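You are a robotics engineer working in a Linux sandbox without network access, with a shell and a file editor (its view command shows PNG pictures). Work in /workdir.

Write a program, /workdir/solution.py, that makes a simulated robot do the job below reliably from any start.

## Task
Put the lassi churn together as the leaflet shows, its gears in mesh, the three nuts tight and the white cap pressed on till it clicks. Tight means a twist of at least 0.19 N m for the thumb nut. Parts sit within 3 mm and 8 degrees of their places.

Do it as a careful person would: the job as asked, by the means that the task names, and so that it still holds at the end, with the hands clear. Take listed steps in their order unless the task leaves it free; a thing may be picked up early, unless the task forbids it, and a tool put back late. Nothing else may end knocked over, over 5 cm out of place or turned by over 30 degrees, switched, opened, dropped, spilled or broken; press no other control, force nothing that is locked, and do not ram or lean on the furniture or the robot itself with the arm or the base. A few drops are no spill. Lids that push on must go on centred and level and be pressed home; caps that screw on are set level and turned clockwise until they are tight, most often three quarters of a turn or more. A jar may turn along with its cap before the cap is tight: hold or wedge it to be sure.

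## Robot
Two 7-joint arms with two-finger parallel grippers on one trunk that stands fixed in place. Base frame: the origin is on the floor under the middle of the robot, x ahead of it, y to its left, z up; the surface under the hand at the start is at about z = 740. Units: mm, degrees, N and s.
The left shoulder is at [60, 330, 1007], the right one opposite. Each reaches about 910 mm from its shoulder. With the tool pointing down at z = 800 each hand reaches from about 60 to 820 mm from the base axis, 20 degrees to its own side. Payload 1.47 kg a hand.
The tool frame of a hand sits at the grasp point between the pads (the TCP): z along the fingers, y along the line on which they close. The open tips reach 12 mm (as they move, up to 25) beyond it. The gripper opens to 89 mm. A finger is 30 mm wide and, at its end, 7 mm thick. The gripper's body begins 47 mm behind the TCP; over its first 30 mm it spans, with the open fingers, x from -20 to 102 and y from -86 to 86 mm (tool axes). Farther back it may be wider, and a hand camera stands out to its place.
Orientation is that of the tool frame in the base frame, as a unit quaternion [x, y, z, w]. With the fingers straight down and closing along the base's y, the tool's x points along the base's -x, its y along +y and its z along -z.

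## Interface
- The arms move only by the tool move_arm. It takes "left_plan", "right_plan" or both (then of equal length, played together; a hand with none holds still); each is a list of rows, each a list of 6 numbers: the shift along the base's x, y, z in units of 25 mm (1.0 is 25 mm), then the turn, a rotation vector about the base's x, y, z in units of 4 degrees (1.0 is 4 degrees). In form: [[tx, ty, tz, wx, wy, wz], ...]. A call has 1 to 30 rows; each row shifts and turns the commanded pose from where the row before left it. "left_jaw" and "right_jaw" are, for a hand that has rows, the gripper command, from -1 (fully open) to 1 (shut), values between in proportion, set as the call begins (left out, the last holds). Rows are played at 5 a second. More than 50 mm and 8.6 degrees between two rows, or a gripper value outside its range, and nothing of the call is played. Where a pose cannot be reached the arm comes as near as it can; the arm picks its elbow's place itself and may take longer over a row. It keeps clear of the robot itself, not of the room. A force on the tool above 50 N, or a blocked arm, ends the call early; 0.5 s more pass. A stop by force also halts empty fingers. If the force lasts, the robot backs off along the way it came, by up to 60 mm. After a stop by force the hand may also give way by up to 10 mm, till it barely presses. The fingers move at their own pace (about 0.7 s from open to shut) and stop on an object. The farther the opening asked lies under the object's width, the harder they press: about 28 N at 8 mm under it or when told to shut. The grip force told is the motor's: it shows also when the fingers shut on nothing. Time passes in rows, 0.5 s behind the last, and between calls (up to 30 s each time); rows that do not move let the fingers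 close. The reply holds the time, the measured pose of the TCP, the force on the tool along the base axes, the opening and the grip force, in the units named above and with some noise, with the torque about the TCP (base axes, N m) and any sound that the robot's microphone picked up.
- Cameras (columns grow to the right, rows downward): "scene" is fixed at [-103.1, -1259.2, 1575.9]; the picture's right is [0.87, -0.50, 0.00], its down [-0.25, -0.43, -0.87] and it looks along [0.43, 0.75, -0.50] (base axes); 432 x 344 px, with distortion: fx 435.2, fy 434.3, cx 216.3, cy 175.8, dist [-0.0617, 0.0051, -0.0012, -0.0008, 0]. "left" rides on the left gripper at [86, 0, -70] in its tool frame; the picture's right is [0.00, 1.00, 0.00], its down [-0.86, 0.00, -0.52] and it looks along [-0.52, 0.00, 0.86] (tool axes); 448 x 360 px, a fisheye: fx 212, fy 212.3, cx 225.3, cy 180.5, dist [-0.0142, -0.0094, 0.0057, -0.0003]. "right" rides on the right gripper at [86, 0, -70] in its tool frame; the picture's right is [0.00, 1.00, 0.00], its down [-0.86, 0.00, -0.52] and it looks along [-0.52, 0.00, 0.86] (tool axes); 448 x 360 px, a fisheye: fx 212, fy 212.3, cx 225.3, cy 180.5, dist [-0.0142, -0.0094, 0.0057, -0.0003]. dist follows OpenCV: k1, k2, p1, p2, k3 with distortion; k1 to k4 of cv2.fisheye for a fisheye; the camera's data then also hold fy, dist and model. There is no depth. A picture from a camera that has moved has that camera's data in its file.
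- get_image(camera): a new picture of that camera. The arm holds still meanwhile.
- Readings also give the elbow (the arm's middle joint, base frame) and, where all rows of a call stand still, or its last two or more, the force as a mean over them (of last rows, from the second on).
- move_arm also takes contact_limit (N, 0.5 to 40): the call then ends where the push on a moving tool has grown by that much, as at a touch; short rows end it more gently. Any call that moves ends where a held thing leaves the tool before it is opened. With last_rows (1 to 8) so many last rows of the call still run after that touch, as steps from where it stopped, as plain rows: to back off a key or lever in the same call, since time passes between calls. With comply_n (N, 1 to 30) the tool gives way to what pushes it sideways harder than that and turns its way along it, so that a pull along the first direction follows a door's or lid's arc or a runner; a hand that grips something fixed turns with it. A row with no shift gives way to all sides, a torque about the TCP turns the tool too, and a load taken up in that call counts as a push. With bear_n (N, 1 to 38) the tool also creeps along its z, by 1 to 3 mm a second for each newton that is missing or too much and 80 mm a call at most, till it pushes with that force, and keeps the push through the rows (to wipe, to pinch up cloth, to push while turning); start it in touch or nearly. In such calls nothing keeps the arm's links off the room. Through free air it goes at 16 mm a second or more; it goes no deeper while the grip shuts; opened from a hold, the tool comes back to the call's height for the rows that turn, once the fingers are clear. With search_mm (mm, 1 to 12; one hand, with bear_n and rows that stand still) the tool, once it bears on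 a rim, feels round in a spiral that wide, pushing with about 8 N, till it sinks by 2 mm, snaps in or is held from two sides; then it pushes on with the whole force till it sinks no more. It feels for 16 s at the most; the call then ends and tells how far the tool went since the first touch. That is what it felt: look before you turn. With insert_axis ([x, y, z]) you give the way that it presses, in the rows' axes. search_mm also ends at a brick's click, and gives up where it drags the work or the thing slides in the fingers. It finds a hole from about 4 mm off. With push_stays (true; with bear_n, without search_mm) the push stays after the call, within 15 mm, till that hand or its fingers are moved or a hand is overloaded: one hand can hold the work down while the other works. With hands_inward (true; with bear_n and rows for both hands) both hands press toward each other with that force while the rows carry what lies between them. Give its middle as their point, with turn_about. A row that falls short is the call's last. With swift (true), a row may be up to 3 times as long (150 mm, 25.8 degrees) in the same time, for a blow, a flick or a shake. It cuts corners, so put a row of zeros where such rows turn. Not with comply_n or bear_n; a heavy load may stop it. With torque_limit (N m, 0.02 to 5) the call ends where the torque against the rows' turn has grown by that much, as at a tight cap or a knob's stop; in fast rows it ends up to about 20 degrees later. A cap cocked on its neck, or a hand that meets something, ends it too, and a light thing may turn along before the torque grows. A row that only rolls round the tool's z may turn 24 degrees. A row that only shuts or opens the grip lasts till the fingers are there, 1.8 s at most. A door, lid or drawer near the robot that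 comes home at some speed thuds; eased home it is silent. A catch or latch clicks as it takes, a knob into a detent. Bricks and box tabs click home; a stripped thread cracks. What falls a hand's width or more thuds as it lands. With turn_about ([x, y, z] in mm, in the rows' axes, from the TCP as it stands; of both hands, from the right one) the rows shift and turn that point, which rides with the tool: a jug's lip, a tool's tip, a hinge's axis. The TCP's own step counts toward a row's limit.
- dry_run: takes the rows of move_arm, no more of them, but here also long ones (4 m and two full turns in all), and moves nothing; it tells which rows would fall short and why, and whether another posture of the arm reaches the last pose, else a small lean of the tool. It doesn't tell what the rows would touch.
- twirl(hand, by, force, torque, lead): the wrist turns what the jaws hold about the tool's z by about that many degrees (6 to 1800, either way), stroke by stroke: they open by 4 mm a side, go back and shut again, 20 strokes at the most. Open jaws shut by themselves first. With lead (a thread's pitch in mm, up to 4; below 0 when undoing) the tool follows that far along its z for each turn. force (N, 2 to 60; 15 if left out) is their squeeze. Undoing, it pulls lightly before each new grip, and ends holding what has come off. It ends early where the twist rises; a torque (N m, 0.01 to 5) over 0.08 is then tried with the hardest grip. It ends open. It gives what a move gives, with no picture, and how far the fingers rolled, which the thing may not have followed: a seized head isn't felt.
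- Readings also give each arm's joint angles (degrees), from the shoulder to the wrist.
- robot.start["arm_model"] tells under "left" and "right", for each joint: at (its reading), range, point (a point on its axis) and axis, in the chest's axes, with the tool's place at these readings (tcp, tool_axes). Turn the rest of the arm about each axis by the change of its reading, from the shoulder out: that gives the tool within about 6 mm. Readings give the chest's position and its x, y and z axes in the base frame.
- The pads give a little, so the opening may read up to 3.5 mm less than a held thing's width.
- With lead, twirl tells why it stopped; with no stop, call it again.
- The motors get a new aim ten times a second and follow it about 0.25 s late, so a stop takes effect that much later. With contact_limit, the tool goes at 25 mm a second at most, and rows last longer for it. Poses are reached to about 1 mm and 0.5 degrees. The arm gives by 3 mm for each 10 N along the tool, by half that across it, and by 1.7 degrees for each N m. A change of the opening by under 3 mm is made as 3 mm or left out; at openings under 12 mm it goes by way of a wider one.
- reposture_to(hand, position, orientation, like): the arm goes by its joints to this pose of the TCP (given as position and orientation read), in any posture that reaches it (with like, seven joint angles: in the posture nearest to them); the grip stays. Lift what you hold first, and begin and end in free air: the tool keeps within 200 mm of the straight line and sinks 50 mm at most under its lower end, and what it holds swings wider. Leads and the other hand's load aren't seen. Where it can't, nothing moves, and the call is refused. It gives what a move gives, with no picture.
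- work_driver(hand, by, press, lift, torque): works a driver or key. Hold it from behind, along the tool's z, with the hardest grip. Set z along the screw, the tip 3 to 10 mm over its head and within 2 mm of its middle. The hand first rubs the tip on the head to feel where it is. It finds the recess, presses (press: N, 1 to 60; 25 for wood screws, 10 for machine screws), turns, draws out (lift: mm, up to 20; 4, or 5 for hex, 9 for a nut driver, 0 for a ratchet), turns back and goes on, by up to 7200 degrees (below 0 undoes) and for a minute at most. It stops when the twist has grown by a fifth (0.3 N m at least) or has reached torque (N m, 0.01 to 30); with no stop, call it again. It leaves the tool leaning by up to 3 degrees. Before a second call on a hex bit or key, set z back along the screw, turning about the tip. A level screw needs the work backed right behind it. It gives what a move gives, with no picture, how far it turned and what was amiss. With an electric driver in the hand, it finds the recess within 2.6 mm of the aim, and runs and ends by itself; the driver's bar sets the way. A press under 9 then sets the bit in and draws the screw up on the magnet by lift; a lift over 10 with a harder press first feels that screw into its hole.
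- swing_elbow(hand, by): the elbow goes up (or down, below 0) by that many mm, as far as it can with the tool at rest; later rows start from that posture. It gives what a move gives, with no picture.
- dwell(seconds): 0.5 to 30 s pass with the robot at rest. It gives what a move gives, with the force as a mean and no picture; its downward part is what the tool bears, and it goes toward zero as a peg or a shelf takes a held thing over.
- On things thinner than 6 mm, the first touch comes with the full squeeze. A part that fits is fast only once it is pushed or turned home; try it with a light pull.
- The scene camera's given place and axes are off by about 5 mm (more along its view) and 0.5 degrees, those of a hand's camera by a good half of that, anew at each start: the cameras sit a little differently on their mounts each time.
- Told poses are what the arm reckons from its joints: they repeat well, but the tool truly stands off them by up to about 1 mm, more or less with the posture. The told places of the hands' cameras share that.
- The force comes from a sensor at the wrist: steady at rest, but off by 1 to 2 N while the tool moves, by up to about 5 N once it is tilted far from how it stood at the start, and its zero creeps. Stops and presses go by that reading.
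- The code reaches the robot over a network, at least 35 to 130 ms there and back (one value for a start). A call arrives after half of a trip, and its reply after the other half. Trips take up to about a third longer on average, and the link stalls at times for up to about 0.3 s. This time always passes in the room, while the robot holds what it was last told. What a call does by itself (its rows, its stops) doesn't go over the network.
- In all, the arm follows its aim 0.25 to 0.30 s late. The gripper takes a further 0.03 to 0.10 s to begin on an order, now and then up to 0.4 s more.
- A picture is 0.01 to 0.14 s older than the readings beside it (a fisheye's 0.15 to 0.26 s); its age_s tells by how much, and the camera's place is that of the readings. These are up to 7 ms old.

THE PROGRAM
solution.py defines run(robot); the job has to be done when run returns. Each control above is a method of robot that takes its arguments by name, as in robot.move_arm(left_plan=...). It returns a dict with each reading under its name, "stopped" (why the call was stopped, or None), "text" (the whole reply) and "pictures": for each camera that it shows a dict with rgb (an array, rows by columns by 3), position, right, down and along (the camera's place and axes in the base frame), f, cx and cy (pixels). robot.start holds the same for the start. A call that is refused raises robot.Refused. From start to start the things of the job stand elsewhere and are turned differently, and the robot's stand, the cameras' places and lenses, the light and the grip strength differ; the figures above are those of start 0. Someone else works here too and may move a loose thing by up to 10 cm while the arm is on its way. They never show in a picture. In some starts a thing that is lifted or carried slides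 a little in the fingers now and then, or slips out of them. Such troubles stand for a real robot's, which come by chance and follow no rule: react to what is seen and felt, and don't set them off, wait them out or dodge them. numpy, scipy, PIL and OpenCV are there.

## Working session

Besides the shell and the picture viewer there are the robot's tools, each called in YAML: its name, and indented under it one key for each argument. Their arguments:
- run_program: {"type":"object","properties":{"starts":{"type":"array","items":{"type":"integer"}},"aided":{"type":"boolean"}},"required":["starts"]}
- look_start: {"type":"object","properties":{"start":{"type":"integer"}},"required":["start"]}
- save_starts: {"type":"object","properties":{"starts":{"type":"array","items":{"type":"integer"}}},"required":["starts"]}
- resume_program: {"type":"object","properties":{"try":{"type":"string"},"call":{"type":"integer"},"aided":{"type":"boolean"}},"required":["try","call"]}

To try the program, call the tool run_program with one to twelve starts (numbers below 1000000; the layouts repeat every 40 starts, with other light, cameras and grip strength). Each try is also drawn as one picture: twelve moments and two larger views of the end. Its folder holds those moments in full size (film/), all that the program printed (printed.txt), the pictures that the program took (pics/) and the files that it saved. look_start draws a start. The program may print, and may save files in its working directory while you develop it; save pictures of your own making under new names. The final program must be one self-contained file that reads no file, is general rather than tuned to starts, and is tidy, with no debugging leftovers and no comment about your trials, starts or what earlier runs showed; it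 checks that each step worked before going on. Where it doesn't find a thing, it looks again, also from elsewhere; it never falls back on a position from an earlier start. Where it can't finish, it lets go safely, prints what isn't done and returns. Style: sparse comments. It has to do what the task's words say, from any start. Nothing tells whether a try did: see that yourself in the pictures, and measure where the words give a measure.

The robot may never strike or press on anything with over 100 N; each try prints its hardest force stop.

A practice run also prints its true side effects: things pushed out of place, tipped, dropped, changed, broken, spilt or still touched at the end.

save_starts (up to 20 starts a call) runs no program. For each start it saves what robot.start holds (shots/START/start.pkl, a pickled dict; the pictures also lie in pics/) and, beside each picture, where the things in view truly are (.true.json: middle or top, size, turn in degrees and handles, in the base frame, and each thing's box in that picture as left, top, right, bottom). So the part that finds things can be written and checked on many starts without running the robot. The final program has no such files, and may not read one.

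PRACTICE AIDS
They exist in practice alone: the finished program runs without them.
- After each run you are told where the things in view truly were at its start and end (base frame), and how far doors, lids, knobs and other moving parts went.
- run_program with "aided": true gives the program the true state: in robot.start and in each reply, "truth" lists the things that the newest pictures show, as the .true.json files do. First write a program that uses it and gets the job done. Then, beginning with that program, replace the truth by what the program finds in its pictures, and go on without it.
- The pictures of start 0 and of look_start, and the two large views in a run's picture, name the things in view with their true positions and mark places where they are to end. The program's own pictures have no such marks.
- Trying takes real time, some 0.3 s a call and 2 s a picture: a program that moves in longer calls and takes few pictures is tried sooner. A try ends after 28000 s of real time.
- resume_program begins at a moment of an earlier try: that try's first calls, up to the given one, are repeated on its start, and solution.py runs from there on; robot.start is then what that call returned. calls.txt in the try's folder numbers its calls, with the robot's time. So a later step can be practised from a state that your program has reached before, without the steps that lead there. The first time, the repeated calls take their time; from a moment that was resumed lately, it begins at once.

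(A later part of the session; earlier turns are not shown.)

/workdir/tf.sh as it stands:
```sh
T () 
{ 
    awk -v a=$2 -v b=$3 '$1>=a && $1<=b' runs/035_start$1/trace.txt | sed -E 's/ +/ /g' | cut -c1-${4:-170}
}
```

View /workdir/runs/035_start194/film.png

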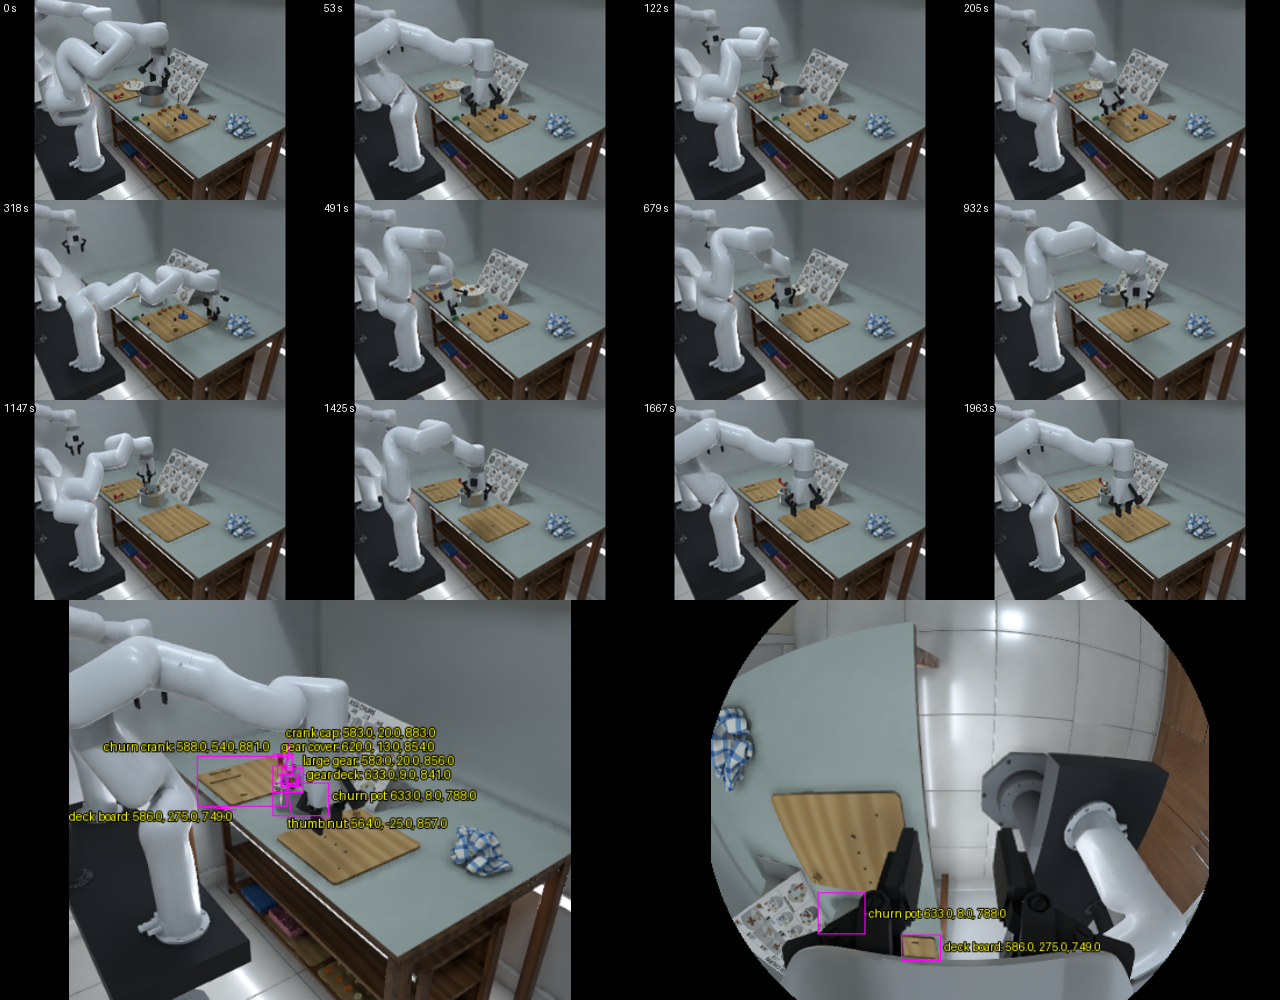

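```bash
cd /workdir && . ./tf.sh; T 184 895 935 150; echo ......; T 184 1085 1280 130 | grep -v get_image | head -150
```

```text
 895 1469 lower => -0.5 at [ 561.1 -339. 778.9] h95 t15 F[-0.6 0.9 -0.2]
 904 1480 recognise => cap [901, 904] [ 557.6 -334.6 757.4] y-3.6 t85.9 s0.72
 904 1480 locate => cap real 3785
 904 1480 take right cap [ 559.4 -318.6 780.6] h-85 t7 skew -0 hold [ 5.7 -21.5 17.5] h-75 t85 w17.8 o33.8
 910 1494 refit => cap [910] d[-0.6 -1.3 0. 0. 0. 0.6] s0.50 ov0.58
 912 1497 lower => -0.2 at [ 558.4 -319.8 780.4] h-85 t8 F[-0.8 1.3 -0.1]
 913 1499 take => w17.9 F[-0.5 0.9 -0.3] grip 27.8
 915 1500 refit => HELD cap [915] d[-1. -0.2 0. 0. 0. -0. ] s0.58
 916 1501 set_down [ 560. -330. 753.5] y-10.4 t24.0 tool [ 561.1 -343.1 778.5] h-85 t61
 917 1504 > move_arm {} stopped in row 13 (right hand): the held thing left the tool
 918 1506 PRINT cap: the cap slipped out of the fingers
 926 1516 recognise => cap [923, 926] [ 553.3 -326.2 750. ] y1.0 t0.0 s-0.11
 932 1525 recognise => cap [929, 932] [ 515.2 -390.8 765.5] y-148.0 t180.0 s1.09
 932 1525 locate => cap real 3835
 932 1525 take right cap [ 514. -405.2 779. ] h-95 t60 skew 0 hold [ 0. 14.4 -13.5] h-90 t120 w17.8 o33.8
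......
1087 1714 lower => 7.9 at [600.3 -96.6 911. ] h-131 t0 F[-1.5 1. 0.7]
1091 1718 lower => 8.3 at [602.7 -95.6 911.4] h-131 t0 F[-0.6 0.2 0.8]
1095 1723 lower => 9.1 at [601.9 -93.4 912.2] h-131 t0 F[-1.2 0.6 0.4]
1099 1728 lower => 9.3 at [601.1 -92.3 912.4] h-131 t0 F[-1. 1.4 0.5]
1103 1732 lower => 9.6 at [599.2 -92. 912.7] h-131 t0 F[-0.6 0.8 0.3]
1107 1737 lower => 8.9 at [596.4 -92.8 912. ] h-131 t0 F[-1.4 1.2 0.1]
1111 1741 lower => 8.3 at [596.1 -93.7 911.4] h-131 t0 F[-1.5 1.1 0.2]
1115 1746 lower => 7.8 at [596. -96.1 910.9] h-131 t0 F[-1. 0.8 0.9]
1119 1751 lower => 7.4 at [597.3 -97.6 910.5] h-131 t0 F[-1.2 1.1 0.2]
1123 1755 lower => 7.2 at [598.9 -98.1 910.3] h-131 t0 F[-1.2 0.8 0.4]
1127 1760 lower => 7.4 at [600.1 -98.6 910.5] h-131 t0 F[-1. 1.1 0.3]
1131 1765 lower => 7.7 at [601.9 -97.1 910.8] h-131 t0 F[-1.2 0.9 0.4]
1131 1765 insert => False
1139 1772 refit => deck [1136, 1139] d[0.2 0.5 0.4 0.2 0. 0.1] s0.59
1139 1772 measure_held => d[ 0. 0.4 -0. -0. -0. -0. ]
1141 1774 insert [599.8 -93.7 874.5] y-10.4 t0.0 mouth [0. 0.] off [ 0.9 -0. 0.4]
1143 1778 lower => 9.0 at [599.4 -94.3 912.1] h-131 t0 F[-0.8 1.3 0.8]
1145 1779 measure_held => d[-0. 1. 1.7 0. 0. 0. ]
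1146 1780 lower => 7.3 at [599.7 -94.3 912.1] h-131 t0 F[-1.3 1. 0.3]
1150 1785 lower => 6.9 at [601.3 -95.4 911.7] h-131 t0 F[-0.7 0.6 0.4]
1154 1790 lower => 7.6 at [600.2 -93. 912.4] h-131 t0 F[-1. 1.3 0.1]
1158 1794 lower => 7.4 at [598.9 -92.9 912.2] h-131 t0 F[-0.9 1.4 0.4]
1162 1799 lower => 6.3 at [597.1 -95. 911.1] h-131 t0 F[-1.2 0.8 0.1]
1166 1804 lower => 6.2 at [598.2 -95.9 911. ] h-131 t0 F[-0.8 0.9 0.3]
1170 1809 lower => 6.2 at [600.3 -95.9 911. ] h-131 t0 F[-0.9 1.2 0.1]
1174 1814 lower => 7.0 at [602.7 -94.8 911.8] h-131 t0 F[-1.2 1.2 0.4]
1178 1818 lower => 7.8 at [602.5 -92.8 912.6] h-131 t0 F[-1.2 1. 0.4]
1182 1823 lower => 7.7 at [601. -91.6 912.5] h-131 t0 F[-1. 1.1 0.4]
1186 1828 lower => 7.9 at [599.4 -90.6 912.7] h-131 t0 F[-0.8 1.2 0.2]
1190 1832 lower => 7.5 at [597.6 -92. 912.3] h-131 t0 F[-1.1 1.6 0.6]
1194 1837 lower => 6.6 at [595.6 -93. 911.4] h-131 t0 F[-1.2 0.9 0.4]
1198 1842 lower => 6.4 at [596.7 -95. 911.2] h-131 t0 F[-0.9 1. -0.5]
1202 1847 lower => 6.0 at [597.3 -96.4 910.8] h-131 t0 F[-1. 1.4 0.8]
1206 1852 lower => 6.0 at [598.8 -97.2 910.8] h-131 t0 F[-0.9 1. 0.9]
1210 1856 lower => 6.1 at [600.5 -97.2 910.9] h-131 t0 F[-0.7 1.1 0.4]
1214 1861 lower => 6.2 at [602.1 -96.7 911. ] h-131 t0 F[-0.6 0.9 0.2]
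1214 1861 insert => False
1215 1862 PRINT cap: the cap does not go on
1215 1862 set_down [ 560. -330. 749.9] y-10.6 t0.0 tool [ 560. -330. 778.4] h-131 t0
1220 1871 lower => 2.7 at [ 560. -329.9 781.1] h-130 t0 F[-1.1 1.5 0.2]
1229 1880 recognise => cap [1226, 1229] [ 560. -323.3 757.9] y-14.9 t73.8 s0.70
1229 1880 locate => cap real 5538
1229 1880 take right cap [ 561.1 -340.6 779. ] h-90 t59 skew 0 hold [-4. 14.9 22.5] h-75 t15 w17.8 o33.8
1234 1891 refit => cap [1234] d[-0.3 1. 0. -0. -0. -2.6] s0.58 ov0.74
1236 1894 lower => -0.2 at [ 560.4 -339.3 778.8] h-92 t59 F[-1.2 1.7 -0.2]
1237 1896 take => w17.6 F[-1.1 1.5 0. ] grip 27.8
1239 1896 refit => HELD cap [1239] d[-0.1 -0.4 -0. 0. 0. -0. ] s0.45
1240 1898 set_down [ 560. -330. 751.9] y-14.6 t12.0 tool [ 559.9 -319.6 777.1] h-90 t3
1243 1905 lower => 2.4 at [ 560.1 -320.1 779.5] h-90 t3 F[-0.8 1.7 0.7]
1252 1915 recognise => cap [1249, 1252] [ 560.2 -327.3 750. ] y-1.1 t0.0 s0.85
1252 1915 locate => cap real 5579
1252 1915 take right cap [ 560.2 -327.3 777.5] h-91 t0 skew -0 hold [ 0. 0. 27.5] h-90 t0 w17.8 o33.8
1257 1922 refit => cap [1257] d[-0. 0.2 0. -0. -0. -0.1] s0.52 ov0.58
1259 1925 lower => -0.1 at [ 560.4 -327.1 777.4] h-91 t0 F[-0.8 1.4 -0.5]
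1260 1927 take => w17.6 F[-1.1 1.4 -0.3] grip 28.1
1262 1928 refit => HELD cap [1262] d[ 0.3 -0.2 0. 0. 0. -0. ] s0.32
1270 1937 refit => deck [1267, 1270] d[-0.1 -0.4 -0.2 0. 0.1 0. ] s0.60
1270 1937 measure_held => d[-0.1 -0.1 -0. -0. 0. 0. ]
1272 1940 insert [599.8 -94.1 874.5] y4.6 t0.0 mouth [0. 0.] off [0.3 0.1 0.5]
1273 1942 lower => 1.2 at [600. -94.1 903.7] h-86 t0 F[-0.7 1.9 0.9]
1273 1942 insert => True
1274 1944 > move_arm {'bear_n': 18} heard: snap
1278 1948 refit => cap [1278] d[ 0.6 0.6 -0. 0. 0. 0.1] s0.57 ov0.53
1280 1956 PRINT The churn is put together.
1280 1956 END real 5656 MB 386
```

```bash
cd /workdir && . ./tf.sh; T 184 932 1010 160 | grep -v get_image | head -70; cat src/h_grip.py | head -230
```

```text
 932 1525 recognise => cap [929, 932] [ 515.2 -390.8 765.5] y-148.0 t180.0 s1.09
 932 1525 locate => cap real 3835
 932 1525 take right cap [ 514. -405.2 779. ] h-95 t60 skew 0 hold [ 0. 14.4 -13.5] h-90 t120 w17.8 o33.8
 937 1536 refit => cap [937] d[ 0.3 1. -0. 0. 0. -0. ] s0.66 ov0.86
 939 1538 lower => 0.6 at [ 513.9 -404.1 779.6] h-94 t60 F[-0.9 1.1 -0.2]
 940 1540 take => w17.9 F[-1.6 0.8 2.4] grip 27.5
 942 1541 refit => HELD cap [942] d[-0.2 -0.2 0. 0. -0. 0. ] s0.55
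 943 1542 set_down [ 560. -330. 762.] y-4.6 t105.0 tool [ 560.7 -320.7 779.4] h-95 t15
 946 1550 lower => 0.2 at [ 560.7 -320.4 779.6] h-95 t15 F[-0.8 1.1 -0.1]
 955 1560 recognise => cap [952, 955] [ 554.8 -335.5 752.8] y-11.3 t14.4 s0.70
 955 1560 locate => cap real 3877
 955 1560 take right cap [ 559.6 -330.3 780.4] h-131 t14 skew -0 hold [ 0. 0. 28.5] h-120 t0 w17.8 o33.8
 960 1569 refit => cap [960] d[ 2.2 0.5 -0. -0. -0. 0.6] s0.24 ov0.29
 962 1572 lower => -0.3 at [ 562.2 -330.3 780.1] h-131 t15 F[-1.2 0.6 -0.5]
 963 1574 take => w20.7 F[-0.9 0.8 -0.4] grip 28.4
 965 1574 refit => HELD cap [965] d[ 1.2 0.1 0. 0. -0. -0. ] s0.30
 973 1583 refit => deck [970, 973] d[0.2 0.8 0.1 0.1 0. 0.1] s0.61
 973 1583 measure_held => d[ 0. -0. 0. -0. -0. -0.]
 975 1586 insert [599.5 -94.7 874.5] y-10.5 t0.0 mouth [0. 0.] off [-0.2 -0.1 -0.1]
 977 1589 lower => 8.8 at [599.2 -95.7 911.9] h-131 t0 F[-1.2 0.5 0.5]
 979 1590 measure_held => d[ 0. -0.3 0. -0. 0. -0. ]
 980 1592 lower => 8.7 at [599.3 -96.2 911.8] h-131 t0 F[-0.8 1.1 0.4]
 984 1596 lower => 8.8 at [600.9 -95.6 911.9] h-131 t0 F[-1. 0.9 0.3]
 988 1601 lower => 9.1 at [599.7 -94.5 912.2] h-131 t0 F[-0.8 0.6 0.6]
 992 1606 lower => 9.3 at [598.3 -94.6 912.4] h-131 t0 F[-1.2 1.1 0.2]
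 996 1610 lower => 7.9 at [597.1 -96.5 911. ] h-131 t0 F[-1.5 0.9 0.5]
1000 1615 lower => 7.7 at [598.3 -97.3 910.8] h-131 t0 F[-1.2 0.7 0.5]
1004 1620 lower => 7.8 at [599.8 -97.5 910.9] h-131 t0 F[-1.1 1. 0.5]
1008 1624 lower => 8.1 at [602.5 -96.4 911.2] h-131 t0 F[-0.5 0.4 0.7]

# ---------------------------------------------------------------- planning grips and paths

QUARTERS, ANY_WAY = np.arange(0, 360, 90.0), np.arange(0, 360, 15.0)


class Hold:
    """A stretch along a part's axis that the fingers can close on, and the headings and pitches at which they can."""

    def __init__(self, width, z0, z1, at=(0, 0), headings=ANY_WAY, worth=0.0, pitch=180, fitting_pitch=5):
        self.width, self.length, self.middle = width, z1 - z0, shift(*at[:2], (z0 + z1) / 2)
        self.headings, self.worth, self.pitch, self.fitting_pitch = headings, worth, pitch, fitting_pitch

    @classmethod
    def by_faces(cls, height, diameter):
        hold = cls(height, 0, diameter, headings=(0, 180), worth=-8, fitting_pitch=-1)
        hold.middle = shift(z=height / 2) @ turn(x=90)
        return hold

    def poses(self, fitting):
        """Tool poses in the part's frame at which the pads cover enough of the stretch, and their merits."""
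        limit = self.fitting_pitch if fitting else self.pitch
        depths = np.arange(-2, self.length / 2 + 0.1, 0.5) if fitting else np.arange(-4, self.length / 2 + 6, 1.5)
        offsets = [0] if limit <= 30 else [0, -4, 4, -8, 8, -11, 11, -14, 14]
        pitch, depth, offset = (a.ravel() for a in np.meshgrid(np.arange(-limit, limit + 1, 5), depths, offsets))
        along = np.linspace(-0.5, 0.5, 41)[:, None] * self.length
        covered = (abs(along * np.sin(np.radians(pitch)) + offset) < 14.5) & (-along * np.cos(np.radians(pitch)) < depth)
        cover = covered.mean(axis=0) * self.length
        keep = cover > min(5.5 if fitting else 3.5, 0.65 * self.length)
        merits = np.minimum(cover, 8 + 0.3 * cover) + self.worth - (0.3 if fitting else 0.02) * abs(pitch) - 0.15 * abs(offset)
        poses = np.array([pointing(0, p) @ shift(o, 0, d - tip_reach(self.width))
                          for p, d, o in zip(pitch[keep], depth[keep], offset[keep])]).reshape(-1, 4, 4)
        return np.vstack([self.middle @ turn(z=heading) @ poses for heading in self.headings]), np.tile(merits[keep], len(self.headings))


HOLDS = {
    'pot': [Hold(4, 68, RIM, polar(way, 80), (way - 90, way + 90), fitting_pitch=30) for way in ANY_WAY if abs(wrap(way, 180)) > 25],
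    'shaft': [Hold(8, 78, 98, headings=QUARTERS, fitting_pitch=55), Hold(8, 62, 82, headings=QUARTERS, worth=-1, fitting_pitch=55),
              Hold(8, 32, 52, headings=QUARTERS, worth=2, fitting_pitch=-1)],
    'star': [Hold(39, 1, 13, headings=QUARTERS + 45, worth=5, pitch=0, fitting_pitch=0), Hold(58, 1, 13, headings=QUARTERS)]
    + [Hold(26.5, 0, 14, headings=QUARTERS + 45, worth=-4, fitting_pitch=-1)]
    + [Hold(6.4, 1, 13, polar(way, 24), (way, way + 180), worth=-2, fitting_pitch=-1) for way in QUARTERS],
    'sleeve': [Hold(22, 0, 16), Hold.by_faces(16, 22)],
    'deck': [Hold(30.6, 0, 14, SPOUT, (120 + off, 300 + off), worth=-0.1 * abs(off), fitting_pitch=25) for off in range(-45, 46, 15)],
    'small gear': [Hold(19, 9, 14), Hold(34.6, 0, 9, headings=np.arange(0, 360, 36), worth=-1)],
    'middle gear': [Hold(19, 9, 14), Hold(40.4, 0, 9, headings=np.arange(15, 360, 30), worth=-1)],
    'large gear': [Hold(16, 12, 30)],
    'spacer': [Hold(16, 0, 16), Hold.by_faces(16, 16)],
    'cover': [Hold(27.5, 4, 16, headings=(180 + off,), worth=-0.03 * abs(off), fitting_pitch=20) for off in range(-180, 180, 15)],
    'nut': [Hold(24.5, 4, 14, fitting_pitch=0)],
    'crank': [Hold(21, 0, 12, headings=(0,), worth=2, fitting_pitch=10), Hold(21, 0, 12, headings=(180,), fitting_pitch=10),
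              Hold(19, 16, 38, KNOB, worth=-3, fitting_pitch=-1)],
    'cap': [Hold(17.8, 0, 15, fitting_pitch=0)],
}
# The tilt from which a part that is let go falls upright.
LEAN = {'star': 25, 'sleeve': 30, 'spacer': 24, 'cap': 24, 'nut': 18, 'small gear': 25, 'middle gear': 25, 'large gear': 15, 'crank': 8}


def skin(boxes, pitch):
    points = []
    for low, high in boxes:
        grid = np.array(list(itertools.product(*[np.linspace(a, b, 2 + int((b - a) / pitch)) for a, b in zip(low, high)])))
        points.append(grid[box_distance(grid, low, high) > -0.01])
    return np.vstack(points)


@functools.cache
def hand_points(opening, coarse=False):
    return skin(finger_boxes(opening), 400 if coarse else 6), skin(body_boxes(opening), 400 if coarse else 13)


class Room:
    """Tells how far the hand stays above the things on the bench."""

    def __init__(self, bench, without=()):
        self.chart, self.heights, self.grown = bench.fine_chart, bench.heights(bench.fine_chart, without), {}

    def gap(self, tools, points, margin):
        if margin not in self.grown:
            kernel = cv2.getStructuringElement(cv2.MORPH_ELLIPSE if margin < 10 else cv2.MORPH_RECT, (2 * margin + 1,) * 2)
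            self.grown[margin] = cv2.dilate(self.heights, kernel)
        if tools.ndim > 2 and len(tools) * len(points) > 2e5:
            return np.concatenate([self.gap(half, points, margin) for half in np.array_split(tools, 2)])
        points = apply_each(tools, points)
        return (points[..., 2] - self.chart.at(self.grown[margin], points)).min(axis=-1)

    def hand_gap(self, tools, opening, margin=2, held=None):
        fingers, body = hand_points(round(opening))
        if held:
            fingers = np.r_[fingers, apply(held.pose, held.shape.cloud)]
        return np.minimum(self.gap(tools, fingers, margin), self.gap(tools, body, max(margin, min(2 * margin, 8))) - 3)


class Grip:
    """A way to take a part. In the part's frame, the tool closes at `approach` and then holds it at `hold`."""

    def __init__(self, approach, hold, width, opening):
        self.approach, self.hold, self.width, self.opening = approach, hold, width, opening


def way_in(tools):
    """The steepest direction between the pads, pointing up."""
    return unit(UP - tools[..., :3, 1] * tools[..., 2:3, 1])


def letting_go(part, holds, width):
    """For each hold the part's best pose, over level ground at height 0, in which to let go of it, and its merit."""
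    limit, closing = LEAN.get(part.kind, 0), holds[:, :3, 1]
    leans = [(lean, -3 * (lean / (limit + 1)) ** 2) for lean in np.unique(np.linspace(-limit, limit, 9))] * (part.kind != 'shaft')
    if tilt_of(part.pose) > 100:
        lying = (75, 90, 105, 120) if part.kind == 'cap' else (75, 90)
        leans += [(sense * lean, -12 - 0.006 * (lean - 90) ** 2) for lean in lying for sense in (1, -1)]
    choices = [(Rotation.from_rotvec(lean * closing, degrees=True).as_matrix(), worth) for lean, worth in leans]
    fingers, body = hand_points(round(width), True)
    poses, merits = [], []
    for attitude, worth in choices + [(part.pose[:3, :3], -25)]:
        pose = np.tile(np.eye(4), (len(holds), 1, 1))
        pose[:, :3, :3] = attitude
        rise = (pose @ holds)[:, 2]
        part_low = (pose[:, 2, :3] @ part.shape.hull.T).min(axis=1)
        hand_low = rise[:, 3] + np.minimum((rise[:, :3] @ fingers.T).min(axis=1) - 1.5, (rise[:, :3] @ body.T).min(axis=1) - 6)
        drop, steepness = np.maximum(part_low - hand_low, 0), -rise[:, 2]
        pose[:, 2, 3] = drop - part_low
        poses.append(pose)
        merits.append(worth - 0.8 * drop - 4 * (1 - steepness) - 100 * ((drop > 4) | (steepness < 0.45)))
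    best = np.argmax(merits, axis=0), np.arange(len(holds))
    return np.array(poses)[best], np.array(merits)[best]


def grips(part, room, arm, fitting):
    """Yields the grips by which an arm can take a part where it lies, roughly the best first.

    Where there is no room to meet a part squarely, the fingers come askew and turn it as they close.
    """
    for skew in [0] if fitting or part.shape.radius > 60 else [0, 12, -12, 24, -24, 36, -36, 48, -48]:
        rows = []
        for hold in HOLDS[part.kind]:
            poses, merits = hold.poses(fitting)
            pivot = inverse(part.pose) @ shift(*(part.pose @ hold.middle)[:3, 3])
            tools = part.pose @ pivot @ turn(z=skew) @ inverse(pivot) @ poses
            keep = (tools[:, 2, 2] < -0.45) & arm.may_reach(tools)
            keep[keep] = room.gap(tools[keep], np.vstack(hand_points(round(hold.width), True)), 2) > 1
            poses, tools = poses[keep], tools[keep]
            merits = merits[keep] - 4 * (1 + tools[:, 2, 2]) + 0.8 * tools[:, :3, 0] @ arm.aim[:3, 0]
            if len(poses) and not fitting:
                merits += letting_go(part, poses, hold.width)[1]
            rows += [(merit, hold.width, pose, tool) for merit, pose, tool in zip(merits, poses, tools) if merit > -60]
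        rows.sort(key=lambda row: -row[0])
        for first in range(0, len(rows), 700):
            for grip in clear_grips(part, room, rows[first:first + 700], abs(skew) // 4):
                tool = part.pose @ grip.approach
                if arm.reaches(tool, shift(z=28) @ tool):
                    yield grip


def clear_grips(part, room, rows, extra):
    """Of rows (merit, width, hold, tool), the grips that leave room for the open fingers, the best first."""
    found, back = [], inverse(part.pose)
    for width in {row[1] for row in rows}:
        merits, _, poses, tools = (np.array(column) for column in zip(*[row for row in rows if row[1] == width]))
        keep = ~part.shape.contains(apply_each(back @ tools, hand_points(round(width + extra + 5))[0] + UP)).any(axis=1)
        keep[keep] = room.hand_gap(tools[keep], width) > 1
        merits, poses, tools = merits[keep], poses[keep], tools[keep]
        before = tools.copy()
        before[:, :3, 3] += 20 * way_in(tools)
        wide, snug = (np.minimum(*[room.hand_gap(at, width + extra + spare, margin) for at in (tools, before)]) > 0.5
                      for spare, margin in ((16, 4), (8, 2)))
        merits = merits + 1.6 * np.minimum(room.hand_gap(tools, width), 2.5) + 3 * wide
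        found += [(merits[k], Grip(back @ tools[k], poses[k], width, width + extra + 8 + 8 * wide[k])) for k in np.flatnonzero(snug)]
    return [grip for _, grip in sorted(found, key=lambda entry: -entry[0])]


def plan_fitting(part, room, arm, seats, entry, slack):
    """A grip, and the seat that it serves; the hand may stay `slack` short of the seat and comes down from `entry` above."""
    tried = set()
    for grip in itertools.islice(grips(part, room, arm, True), 500):
        tools = np.array(seats) @ grip.hold
        fresh = [k for k, tool in enumerate(tools) if (tool.round(1) + 0.0).tobytes() not in tried]
        tried.update((tools[k].round(1) + 0.0).tobytes() for k in fresh)
        snug, roomy, full = (room.hand_gap(shift(z=short) @ tools[fresh], grip.width + 9, margin) > 0.5
                             for short, margin in ((slack, 2), (slack, 4), (0, 4)))
        merits = 2 * roomy + 2 * full + 0.5 * tools[fresh, :3, 0] @ (part.pose @ grip.hold)[:3, 0]
        for k in np.argsort(-merits):
            tool = tools[fresh[k]]
            if snug[k] and arm.posture(tool, 30) is not None and arm.reaches(shift(z=entry + 15) @ tool):
                return grip, seats[fresh[k]]
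    return None


def plan_setting_down(part, room, arm, grip, spots, suits=lambda goal: True):
    """The pose in which to let go of a part, so that it comes to stand on one of these spots."""
    pose = letting_go(part, grip.hold[None], grip.width)[0][0]
    straight = heading_of(part.pose @ grip.hold) - heading_of(pose @ grip.hold)
    for spot in spots:
        for yaw in sorted(range(-180, 180, 20), key=abs):
            goal = shift(*spot) @ turn(z=straight + yaw) @ pose
            tool = goal @ grip.hold
            flat = abs(room.chart.at(room.heights, apply(goal, part.shape.cloud)) - spot[2]).max() < 1
            if flat and room.hand_gap(tool, grip.width + 20, 8) > 0.5 and arm.reaches(tool, shift(z=40) @ tool) and suits(goal):
                return goal
    return None


def raised(arm, tool, z):
    """A pose over this one at height z at least, drawn toward the shoulder as far as its reach demands."""
    rise = max(z - tool[2, 3], 0)
    for inward in np.arange(0, rise + 1, 6):
        pose = shift(*polar(bearing(arm.shoulder - tool[:3, 3]), inward) + rise * UP) @ tool
        joints = arm.posture(pose, roll_room=1)
        if joints is not None:
            return pose, joints
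    return None


def plan_route(room, arm, goal, openings, floor):
    """Poses that lead over everything to above a goal, no lower than `floor`, along a straight line of the joints."""
    for z in np.arange(max(floor, min(arm.aim[2, 3], goal[2, 3])), 1100, 15):
        ends = raised(arm, arm.aim, z), raised(arm, goal, z)
        if None in ends:
            continue
        (first, start), (last, end) = ends
        count = int(abs(end - start).max() / 7 + np.linalg.norm((last - first)[:3, 3]) / 60) + 2
        route = [first] + [arm.forward(joints)[0] for joints in np.linspace(start, end, count)[1:-1]] + [last]
        if all(room.hand_gap(np.array(route), opening, 16, arm.held).min() > 14 for opening in openings):
            return route
    raise Mishap(f'the {arm.side} arm finds no way')
```

```bash
cd /workdir && cat dev.py; sed -n 305,410p src/j_job.py
```

```text
# dev helpers: loads src/[a-z]_*.py into this namespace
import glob,pickle,json,sys,time
for _f in sorted(glob.glob('/workdir/src/[a-y]_*.py')): exec(compile(open(_f).read(),_f,'exec'))
np.set_printoptions(precision=2,suppress=True,linewidth=170)
NOM=shift(86,0,-70); _a=np.arcsin(0.5173); NOM[:3,:3]=np.array([[0,1,0],[-np.cos(_a),0,-np.sin(_a)],[-np.sin(_a),0,np.cos(_a)]]).T
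def mkview(pic,cam,opening=89):
    v=View(pic,cam,None,opening); v.hand=v.told@inverse(NOM); v.raw=np.asarray(pic['rgb']); return v
def loadlog(f,cams):
    out=[]
    for n,side,o in pickle.load(open(f,'rb')):
        v=mkview(o['pictures'][side],cams[side]); v.name=n; v.side=side; out.append(v)
    return out
class P:
    def __init__(s,shape,pose,colour=None): s.shape,s.pose,s.colour=shape,pose,colour
def show(v,parts=(),at=None,half=None,n=300,gain=1.0,img=None,label='',others=()):
    "crop round `at` with the model edges dotted in"
    if at is None: at=apply(parts[0].pose,parts[0].shape.middle)
    if half is None: half=parts[0].shape.radius*1.1+2
    at=np.array(at,float); c=v.project(at[None])[0]; h=half*212/np.linalg.norm(at-v.pose[:3,3]); s=n/(2*h)
    M=np.array([[-s,0,n/2+s*c[0]],[0,-s,n/2+s*c[1]]])
    src=getattr(v,'raw',v.rgb)[...,::-1] if img is None else img
    im=cv2.warpAffine(np.clip(src.astype('f')*gain,0,255).astype(np.uint8),M,(n,n),flags=cv2.INTER_CUBIC)
    for p in parts:
        o=Outline(p.shape,p.pose,v,None,others)
        if len(o.points):
            for q,sd in zip(v.project(apply(p.pose,o.points))@M[:,:2].T+M[:,2],o.sides):
                cv2.circle(im,tuple(int(x) for x in np.round(q*4)),4,(0,255,255) if sd else (255,0,255),-1,cv2.LINE_AA,2)
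    if label: cv2.putText(im,str(label),(2,12),0,0.42,(0,0,0),3); cv2.putText(im,str(label),(2,12),0,0.42,(255,255,255),1)
    return im
def grid(ims,cols,f='v/a.jpg'):
    ims=list(ims); ims+=[np.zeros_like(ims[0])]*(-len(ims)%cols)
    cv2.imwrite(f,np.vstack([np.hstack(ims[i:i+cols]) for i in range(0,len(ims),cols)]),[cv2.IMWRITE_JPEG_QUALITY,88])
def sift_ba(cam,V):
    from scipy.optimize import least_squares
    S=cv2.SIFT_create(contrastThreshold=0.02); F=[]
    for v in V:
        g=cv2.resize(cv2.cvtColor(v.raw,cv2.COLOR_RGB2GRAY),None,fx=2,fy=2,interpolation=cv2.INTER_CUBIC)
        m=np.zeros_like(g); m[:430]=1
        k,d=S.detectAndCompute(g,m); F.append(((np.array([x.pt for x in k])-0.75)/2,d))
    A=[]
    for i,j in itertools.combinations(range(len(V)),2):
        if np.linalg.norm(V[i].told[:3,3]-V[j].told[:3,3])<15: continue
        M=[a for a,b in cv2.BFMatcher().knnMatch(F[i][1],F[j][1],k=2) if a.distance<.75*b.distance]
        if len(M)>5: A.append((i,j,F[i][0][[m.queryIdx for m in M]],F[j][0][[m.trainIdx for m in M]]))
    def res(x):
        cam.mount=nudged(np.eye(4),x); r=[]
        for i,j,a,b in A:
            ra,rb=V[i].rays(a),V[j].rays(b); t=unit(V[i].pose[:3,3]-V[j].pose[:3,3])
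            r.append(212*(unit(np.cross(t,ra))*rb).sum(1))
        return np.r_[np.concatenate(r),x/[3,3,3,.3,.3,.3]*.3]
    x=np.zeros(6)
    for s in (4,1.5,.5): x=least_squares(res,x,loss='cauchy',f_scale=s).x
    r=res(x); print('sift',x,len(r),(abs(r)<1).sum())
def loadlog(f,cams):
    out=[]
    for n,side,o in pickle.load(open(f,'rb')):
        v=mkview(o['pictures'][side],cams[side],o.get('w',89)); v.name=n; v.side=side; v.o=o; out.append(v)
    return out
def cams32():
    c=dict(left=Camera(),right=Camera()); c['right'].mount=nudged(np.eye(4),np.array([3.8,-1,6.8,-.35,.35,.2])); c['left'].mount=nudged(np.eye(4),np.array([-.3,1,2.2,0,.3,0])); return c
def whole(v,n=400,gain=1.2,parts=(),label=''):
    at=v.pose[:3,3]+200*v.rays([225,150]); return show(v,parts,at,140,n,gain,label=label or getattr(v,'name',''))
def loadrun(d):
    c=dict(left=Camera(),right=Camera()); V=loadlog(d+'/log.pkl',c)
    for side in c:
        S=[v for v in V if v.side==side and v.name=='survey'][:6]; calibrate(S)
        if 'learn_colours' in globals(): learn_colours(S)
    return V
KIND=lambda n:{'gear deck':'deck','gear cover':'cover'}.get(n,n if n.endswith('gear') else n.split()[-1])
def tpose(t):
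    "pose of a level thing from its truth entry"
    k=KIND(t['name']); R=turn(z=t['yaw']); sh=SHAPES[k]; m=sh.middle.copy()
    if k=='deck': m[2]=10
    return shift(*t['centre'])@R@shift(*-m)
RUNS=[f'runs/017_start{s}' for s in (45,47,58,69,75,77)]
PAL=dict(table=(150,170,150),wood=(90,150,190),white=(255,255,255),cream=(190,230,240),steel=(130,100,100),black=(0,0,0),brown=(20,50,110),orange=(0,130,255),brass=(0,230,230),red=(0,0,230),green=(0,200,0),blue=(255,0,0),blend=(150,150,170))
class Run:
    "pictures and fits of a traced run"
    def __init__(s,d):
        import os
        s.d=d=d if d.startswith('runs') else glob.glob(f'runs/{d.split(":")[0].zfill(3)}_start{d.split(":")[1]}')[0]
        s.D=D=pickle.load(open(d+'/dbg.pkl','rb')); s.cams={}
        for side,(m,c) in D['cams'].items(): s.cams[side]=Camera(); s.cams[side].mount=m; s.cams[side].cast=c
        F=sorted((int(os.path.basename(f).split('_')[0]),f) for f in glob.glob(d+'/pics/*.png'))
        F=[f for n,f in F if n and 'scene' not in f]; s.meta={v[0]:(v,f) for v,f in zip(D['views'],F)}; s.cache={}; s.fits=D['fits']
    def __getitem__(s,n):
        if isinstance(n,(list,tuple)): return [s[k] for k in n]
        if n not in s.cache:
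            (n,side,hand,w,held),f=s.meta[n]; pic=json.load(open(f[:-3]+'json')); pic=pic.get('camera_data',pic); pic['rgb']=cv2.imread(f)[...,::-1]
            v=View(pic,s.cams[side],hand,w,held and Part(*held)); v.raw=pic['rgb']; v.n=v.name=n; v.side=side; s.cache[n]=v
        return s.cache[n]
    def bench(s,n):
        st=[x for x in s.D['states'] if x['n']<=n][-1]; b=Bench.__new__(Bench)
        b.chart=Chart((250,-720),(1100,760),2.0); b.fine_chart=Chart((250,-720),(1000,760),1.0)
        for k in('loose','built','boards'): setattr(b,k,[Part(*p) for p in st[k]])
        b.front,b.leaflet=st['front'],st['leaflet']; sh=b.chart.places.shape[:2]; b.clutter=np.unpackbits(st['clutter'])[:sh[0]*sh[1]].reshape(sh)>0; b.aims=st['aims']; b.dismissed=[]
        return b
    def showfits(s,n0,n1,n=260,gain=1.1):
        ims=[]
        for k,kind,pose,vs,held in s.fits:
            if n0<=k<=n1:
                for v in s[vs]:
                    if held: v=v.moved(np.eye(4),v.opening)
                    ims.append(show(v,[Part(kind,pose)],half=SHAPES[kind].radius*1.2+6,n=n,gain=gain,label=f'{k} {kind} v{v.n}'))
        return ims
def mosaic(V,z=750,B=None,extra=()):
    ch=Chart((250,-720),(1100,760),2.0); L,w=ch.lay(V,z,lambda v:[v.rgb[...,k] for k in(2,1,0)]); im=np.ascontiguousarray(np.clip(np.moveaxis(L,0,2)*1.2,0,255).astype(np.uint8))
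    if B:
        cv2.drawContours(im,cv2.findContours(np.uint8(B.on_table(ch.places)),cv2.RETR_LIST,cv2.CHAIN_APPROX_NONE)[0],-1,(0,0,255))
    for p in ([*B.loose,*B.built,*B.boards] if B else [])+list(extra):
        q=np.int32((apply(p.pose,p.shape.hull)[:,:2]-ch.low)[:,::-1]/2); cv2.polylines(im,[cv2.convexHull(q)],True,(0,255,255) if p.kind not in WHITE else (255,0,255))
    return im[::-1,::-1]
def survey(R,n0=0): return R[[n for n in R.meta if n>n0][:12]]
                self.unload()
                if self.strain(bench.pot.pose) > self.accepted_strain:
                    self.slide_pot()
                self.install(kind)
            if self.to_do() != to_do:
                return
            if self.surveys >= MOST_SURVEYS:
                break
        raise Mishap(f'the {kind} could not be fitted')

    def strain(self, pot):
        """How far the arms have to reach, at the most, with the pot in this pose."""
        right = [apart(self.right.shoulder, point) for point in apply(pot, STUDS)]
        left = [apart(self.left.shoulder, point) for point in apply(pot, [SPOUT, LARGE_PIN])]
        return max(right + left)

    def plan_slide(self, clear_of, stuck):
        """The shift of the pot that serves best: short, on the bare table and with little in its way."""
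        bench, pot = self.bench, self.bench.pot

        def trouble(step):
            rim = pot.pose[:3, 3] + polar(ANY_WAY, 87) + np.linspace(0.25, 1, 4)[:, None, None] * step
            crowding = sum(max(168 - apart(pot.middle + step, point), 0) for point in clear_of)
            crowding += 0.1 * sum(max(140 - apart(pot.middle + step, part.middle), 0) for part in bench.loose)
            overreach = max(self.strain(shift(*step) @ pot.pose) - REACH + 8, 0) * (0.1 if clear_of else 1)
            barred = rim[..., 0].min() < bench.front + 20 or step[0] > 0 and bench.leaflet_distance(rim).min() < 15
            return (np.linalg.norm(step) + 8 * (overreach + crowding) + 60 * (bench.ground(rim) == BOARD).sum() + 1e4 * barred
                    + sum(2000 if part in stuck else 70 for part in bench.in_the_way(step)))

        return min(lifted(np.mgrid[-240:141:10, -200:201:10].reshape(2, -1).T, 0), key=trouble)

    def slide_pot(self, clear_of=()):
        """Slides the pot along the table till every seat is within reach, or away from some points."""
        bench, pot = self.bench, self.bench.pot
        stuck = bench.candidates('shaft', pot.middle)
        for _ in range(5):
            step = self.plan_slide(clear_of, stuck)
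            if not clear_of:
                self.accepted_strain = max(self.accepted_strain, self.strain(shift(*step) @ pot.pose) + 12) + 2
                if self.strain(pot.pose) < self.accepted_strain:
                    return
            if not bench.in_the_way(step):
                return self.drag_pot(step)
            track = pot.pose[:2, 3] + np.linspace(0, 1, 6)[:, None, None, None] * step[:2]
            for part in bench.in_the_way(step):
                if part in bench.loose:
                    self.inspect(part)
                if part in bench.in_the_way(step):
                    self.move_aside(part, shun=lambda places: np.linalg.norm(places - track, axis=-1).min(axis=0) < 150)
                    stuck.append(part)
        raise Mishap('there is no room to slide the pot')

    def drag_pot(self, step):
        bench, pot = self.bench, self.bench.pot
        handle = (bench.fitted('deck') or [pot])[0]
        room = Room(bench, [handle])

        def lag(grip):
            tool = handle.pose @ grip.hold
            return tool[2, 2] - unit((tool - pot.pose)[:2, 3]) @ unit(step[:2])

        for arm in self.nearest_arms(pot.middle):
            self.watch_churn(arm)
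            for grip in sorted(itertools.islice(grips(handle, room, arm, True), 150), key=lag):
                tool = handle.pose @ grip.hold
                if arm.reaches(*[shift(*share * step + lift * UP) @ tool for share, lift in ((0.5, 0), (1, 0), (1, 25))]):
                    self.take(arm, handle, grip)
                    start = arm.pose
                    arm.move(shift(*step) @ arm.aim, pace=5, contact_limit=25)
                    bench.shift_churn(shift(*(arm.pose - start)[:2, 3]))
                    self.let_go(arm, 20)
                    return self.watch_churn(arm)
        raise Mishap('the pot cannot be slid along')

    def watch_churn(self, arm):
        middle = apply(self.bench.pot.pose, RIM * UP)
        bases = [shift(*middle + 85 * UP) @ pointing(heading) @ shift(-30) for heading in range(0, 360, 45)]
        if not self.bench.measure_churn(self.look_at(arm, bases, middle + polar(ANY_WAY, 90)), True):
            self.survey()
            raise Mishap('the pot has been moved')

    def seats(self, kind):
        """The poses in which the next part of this kind may sit."""
        bench = self.bench
        count, pot = len(bench.fitted(kind)), bench.pot.pose
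        if kind == 'shaft':
            return [pot @ shift(z=5.7) @ turn(z=yaw) for yaw in sorted(ANY_WAY, key=lambda yaw: yaw % 90)]
        if kind == 'deck':
            return [pot @ shift(z=RIM + 4)]
        shaft = level(bench.fitted('shaft')[0].pose)
        if kind in ('star', 'sleeve'):
            seat = shaft @ shift(z=24.3 + 14 * len(bench.fitted('star')) + 16 * len(bench.fitted('sleeve')))
            return [seat @ turn(z=yaw) for yaw in (QUARTERS if kind == 'star' else ANY_WAY)]
        deck = bench.fitted('deck')[0].pose
        if kind == 'small gear':
            return [deck @ turn(z=yaw_of(shaft) - yaw_of(deck) + yaw) for yaw in QUARTERS]
        if kind in TEETH:
            seat = meshing(bench.built[-1], kind, apply(deck, MIDDLE_PIN if kind == 'middle gear' else LARGE_PIN))
            seats = [seat @ turn(z=yaw) for yaw in np.arange(0, 360, 360 / TEETH[kind])]
            return [seat for seat in seats if kind == 'middle gear' or abs(wrap(yaw_of(seat) - yaw_of(deck), 90)) <= 10]
        if kind in ('spacer', 'nut'):
            return [deck @ shift(*STUDS[count] + 20 * (kind == 'nut') * UP) @ turn(z=yaw) for yaw in ANY_WAY]
        if kind == 'cover':
            return [deck @ shift(*LARGE_PIN + 16 * UP)]
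        gear = shift(*apply(deck, LARGE_PIN)) @ turn(z=yaw_of(bench.fitted('large gear')[0].pose))
        if kind == 'crank':
```

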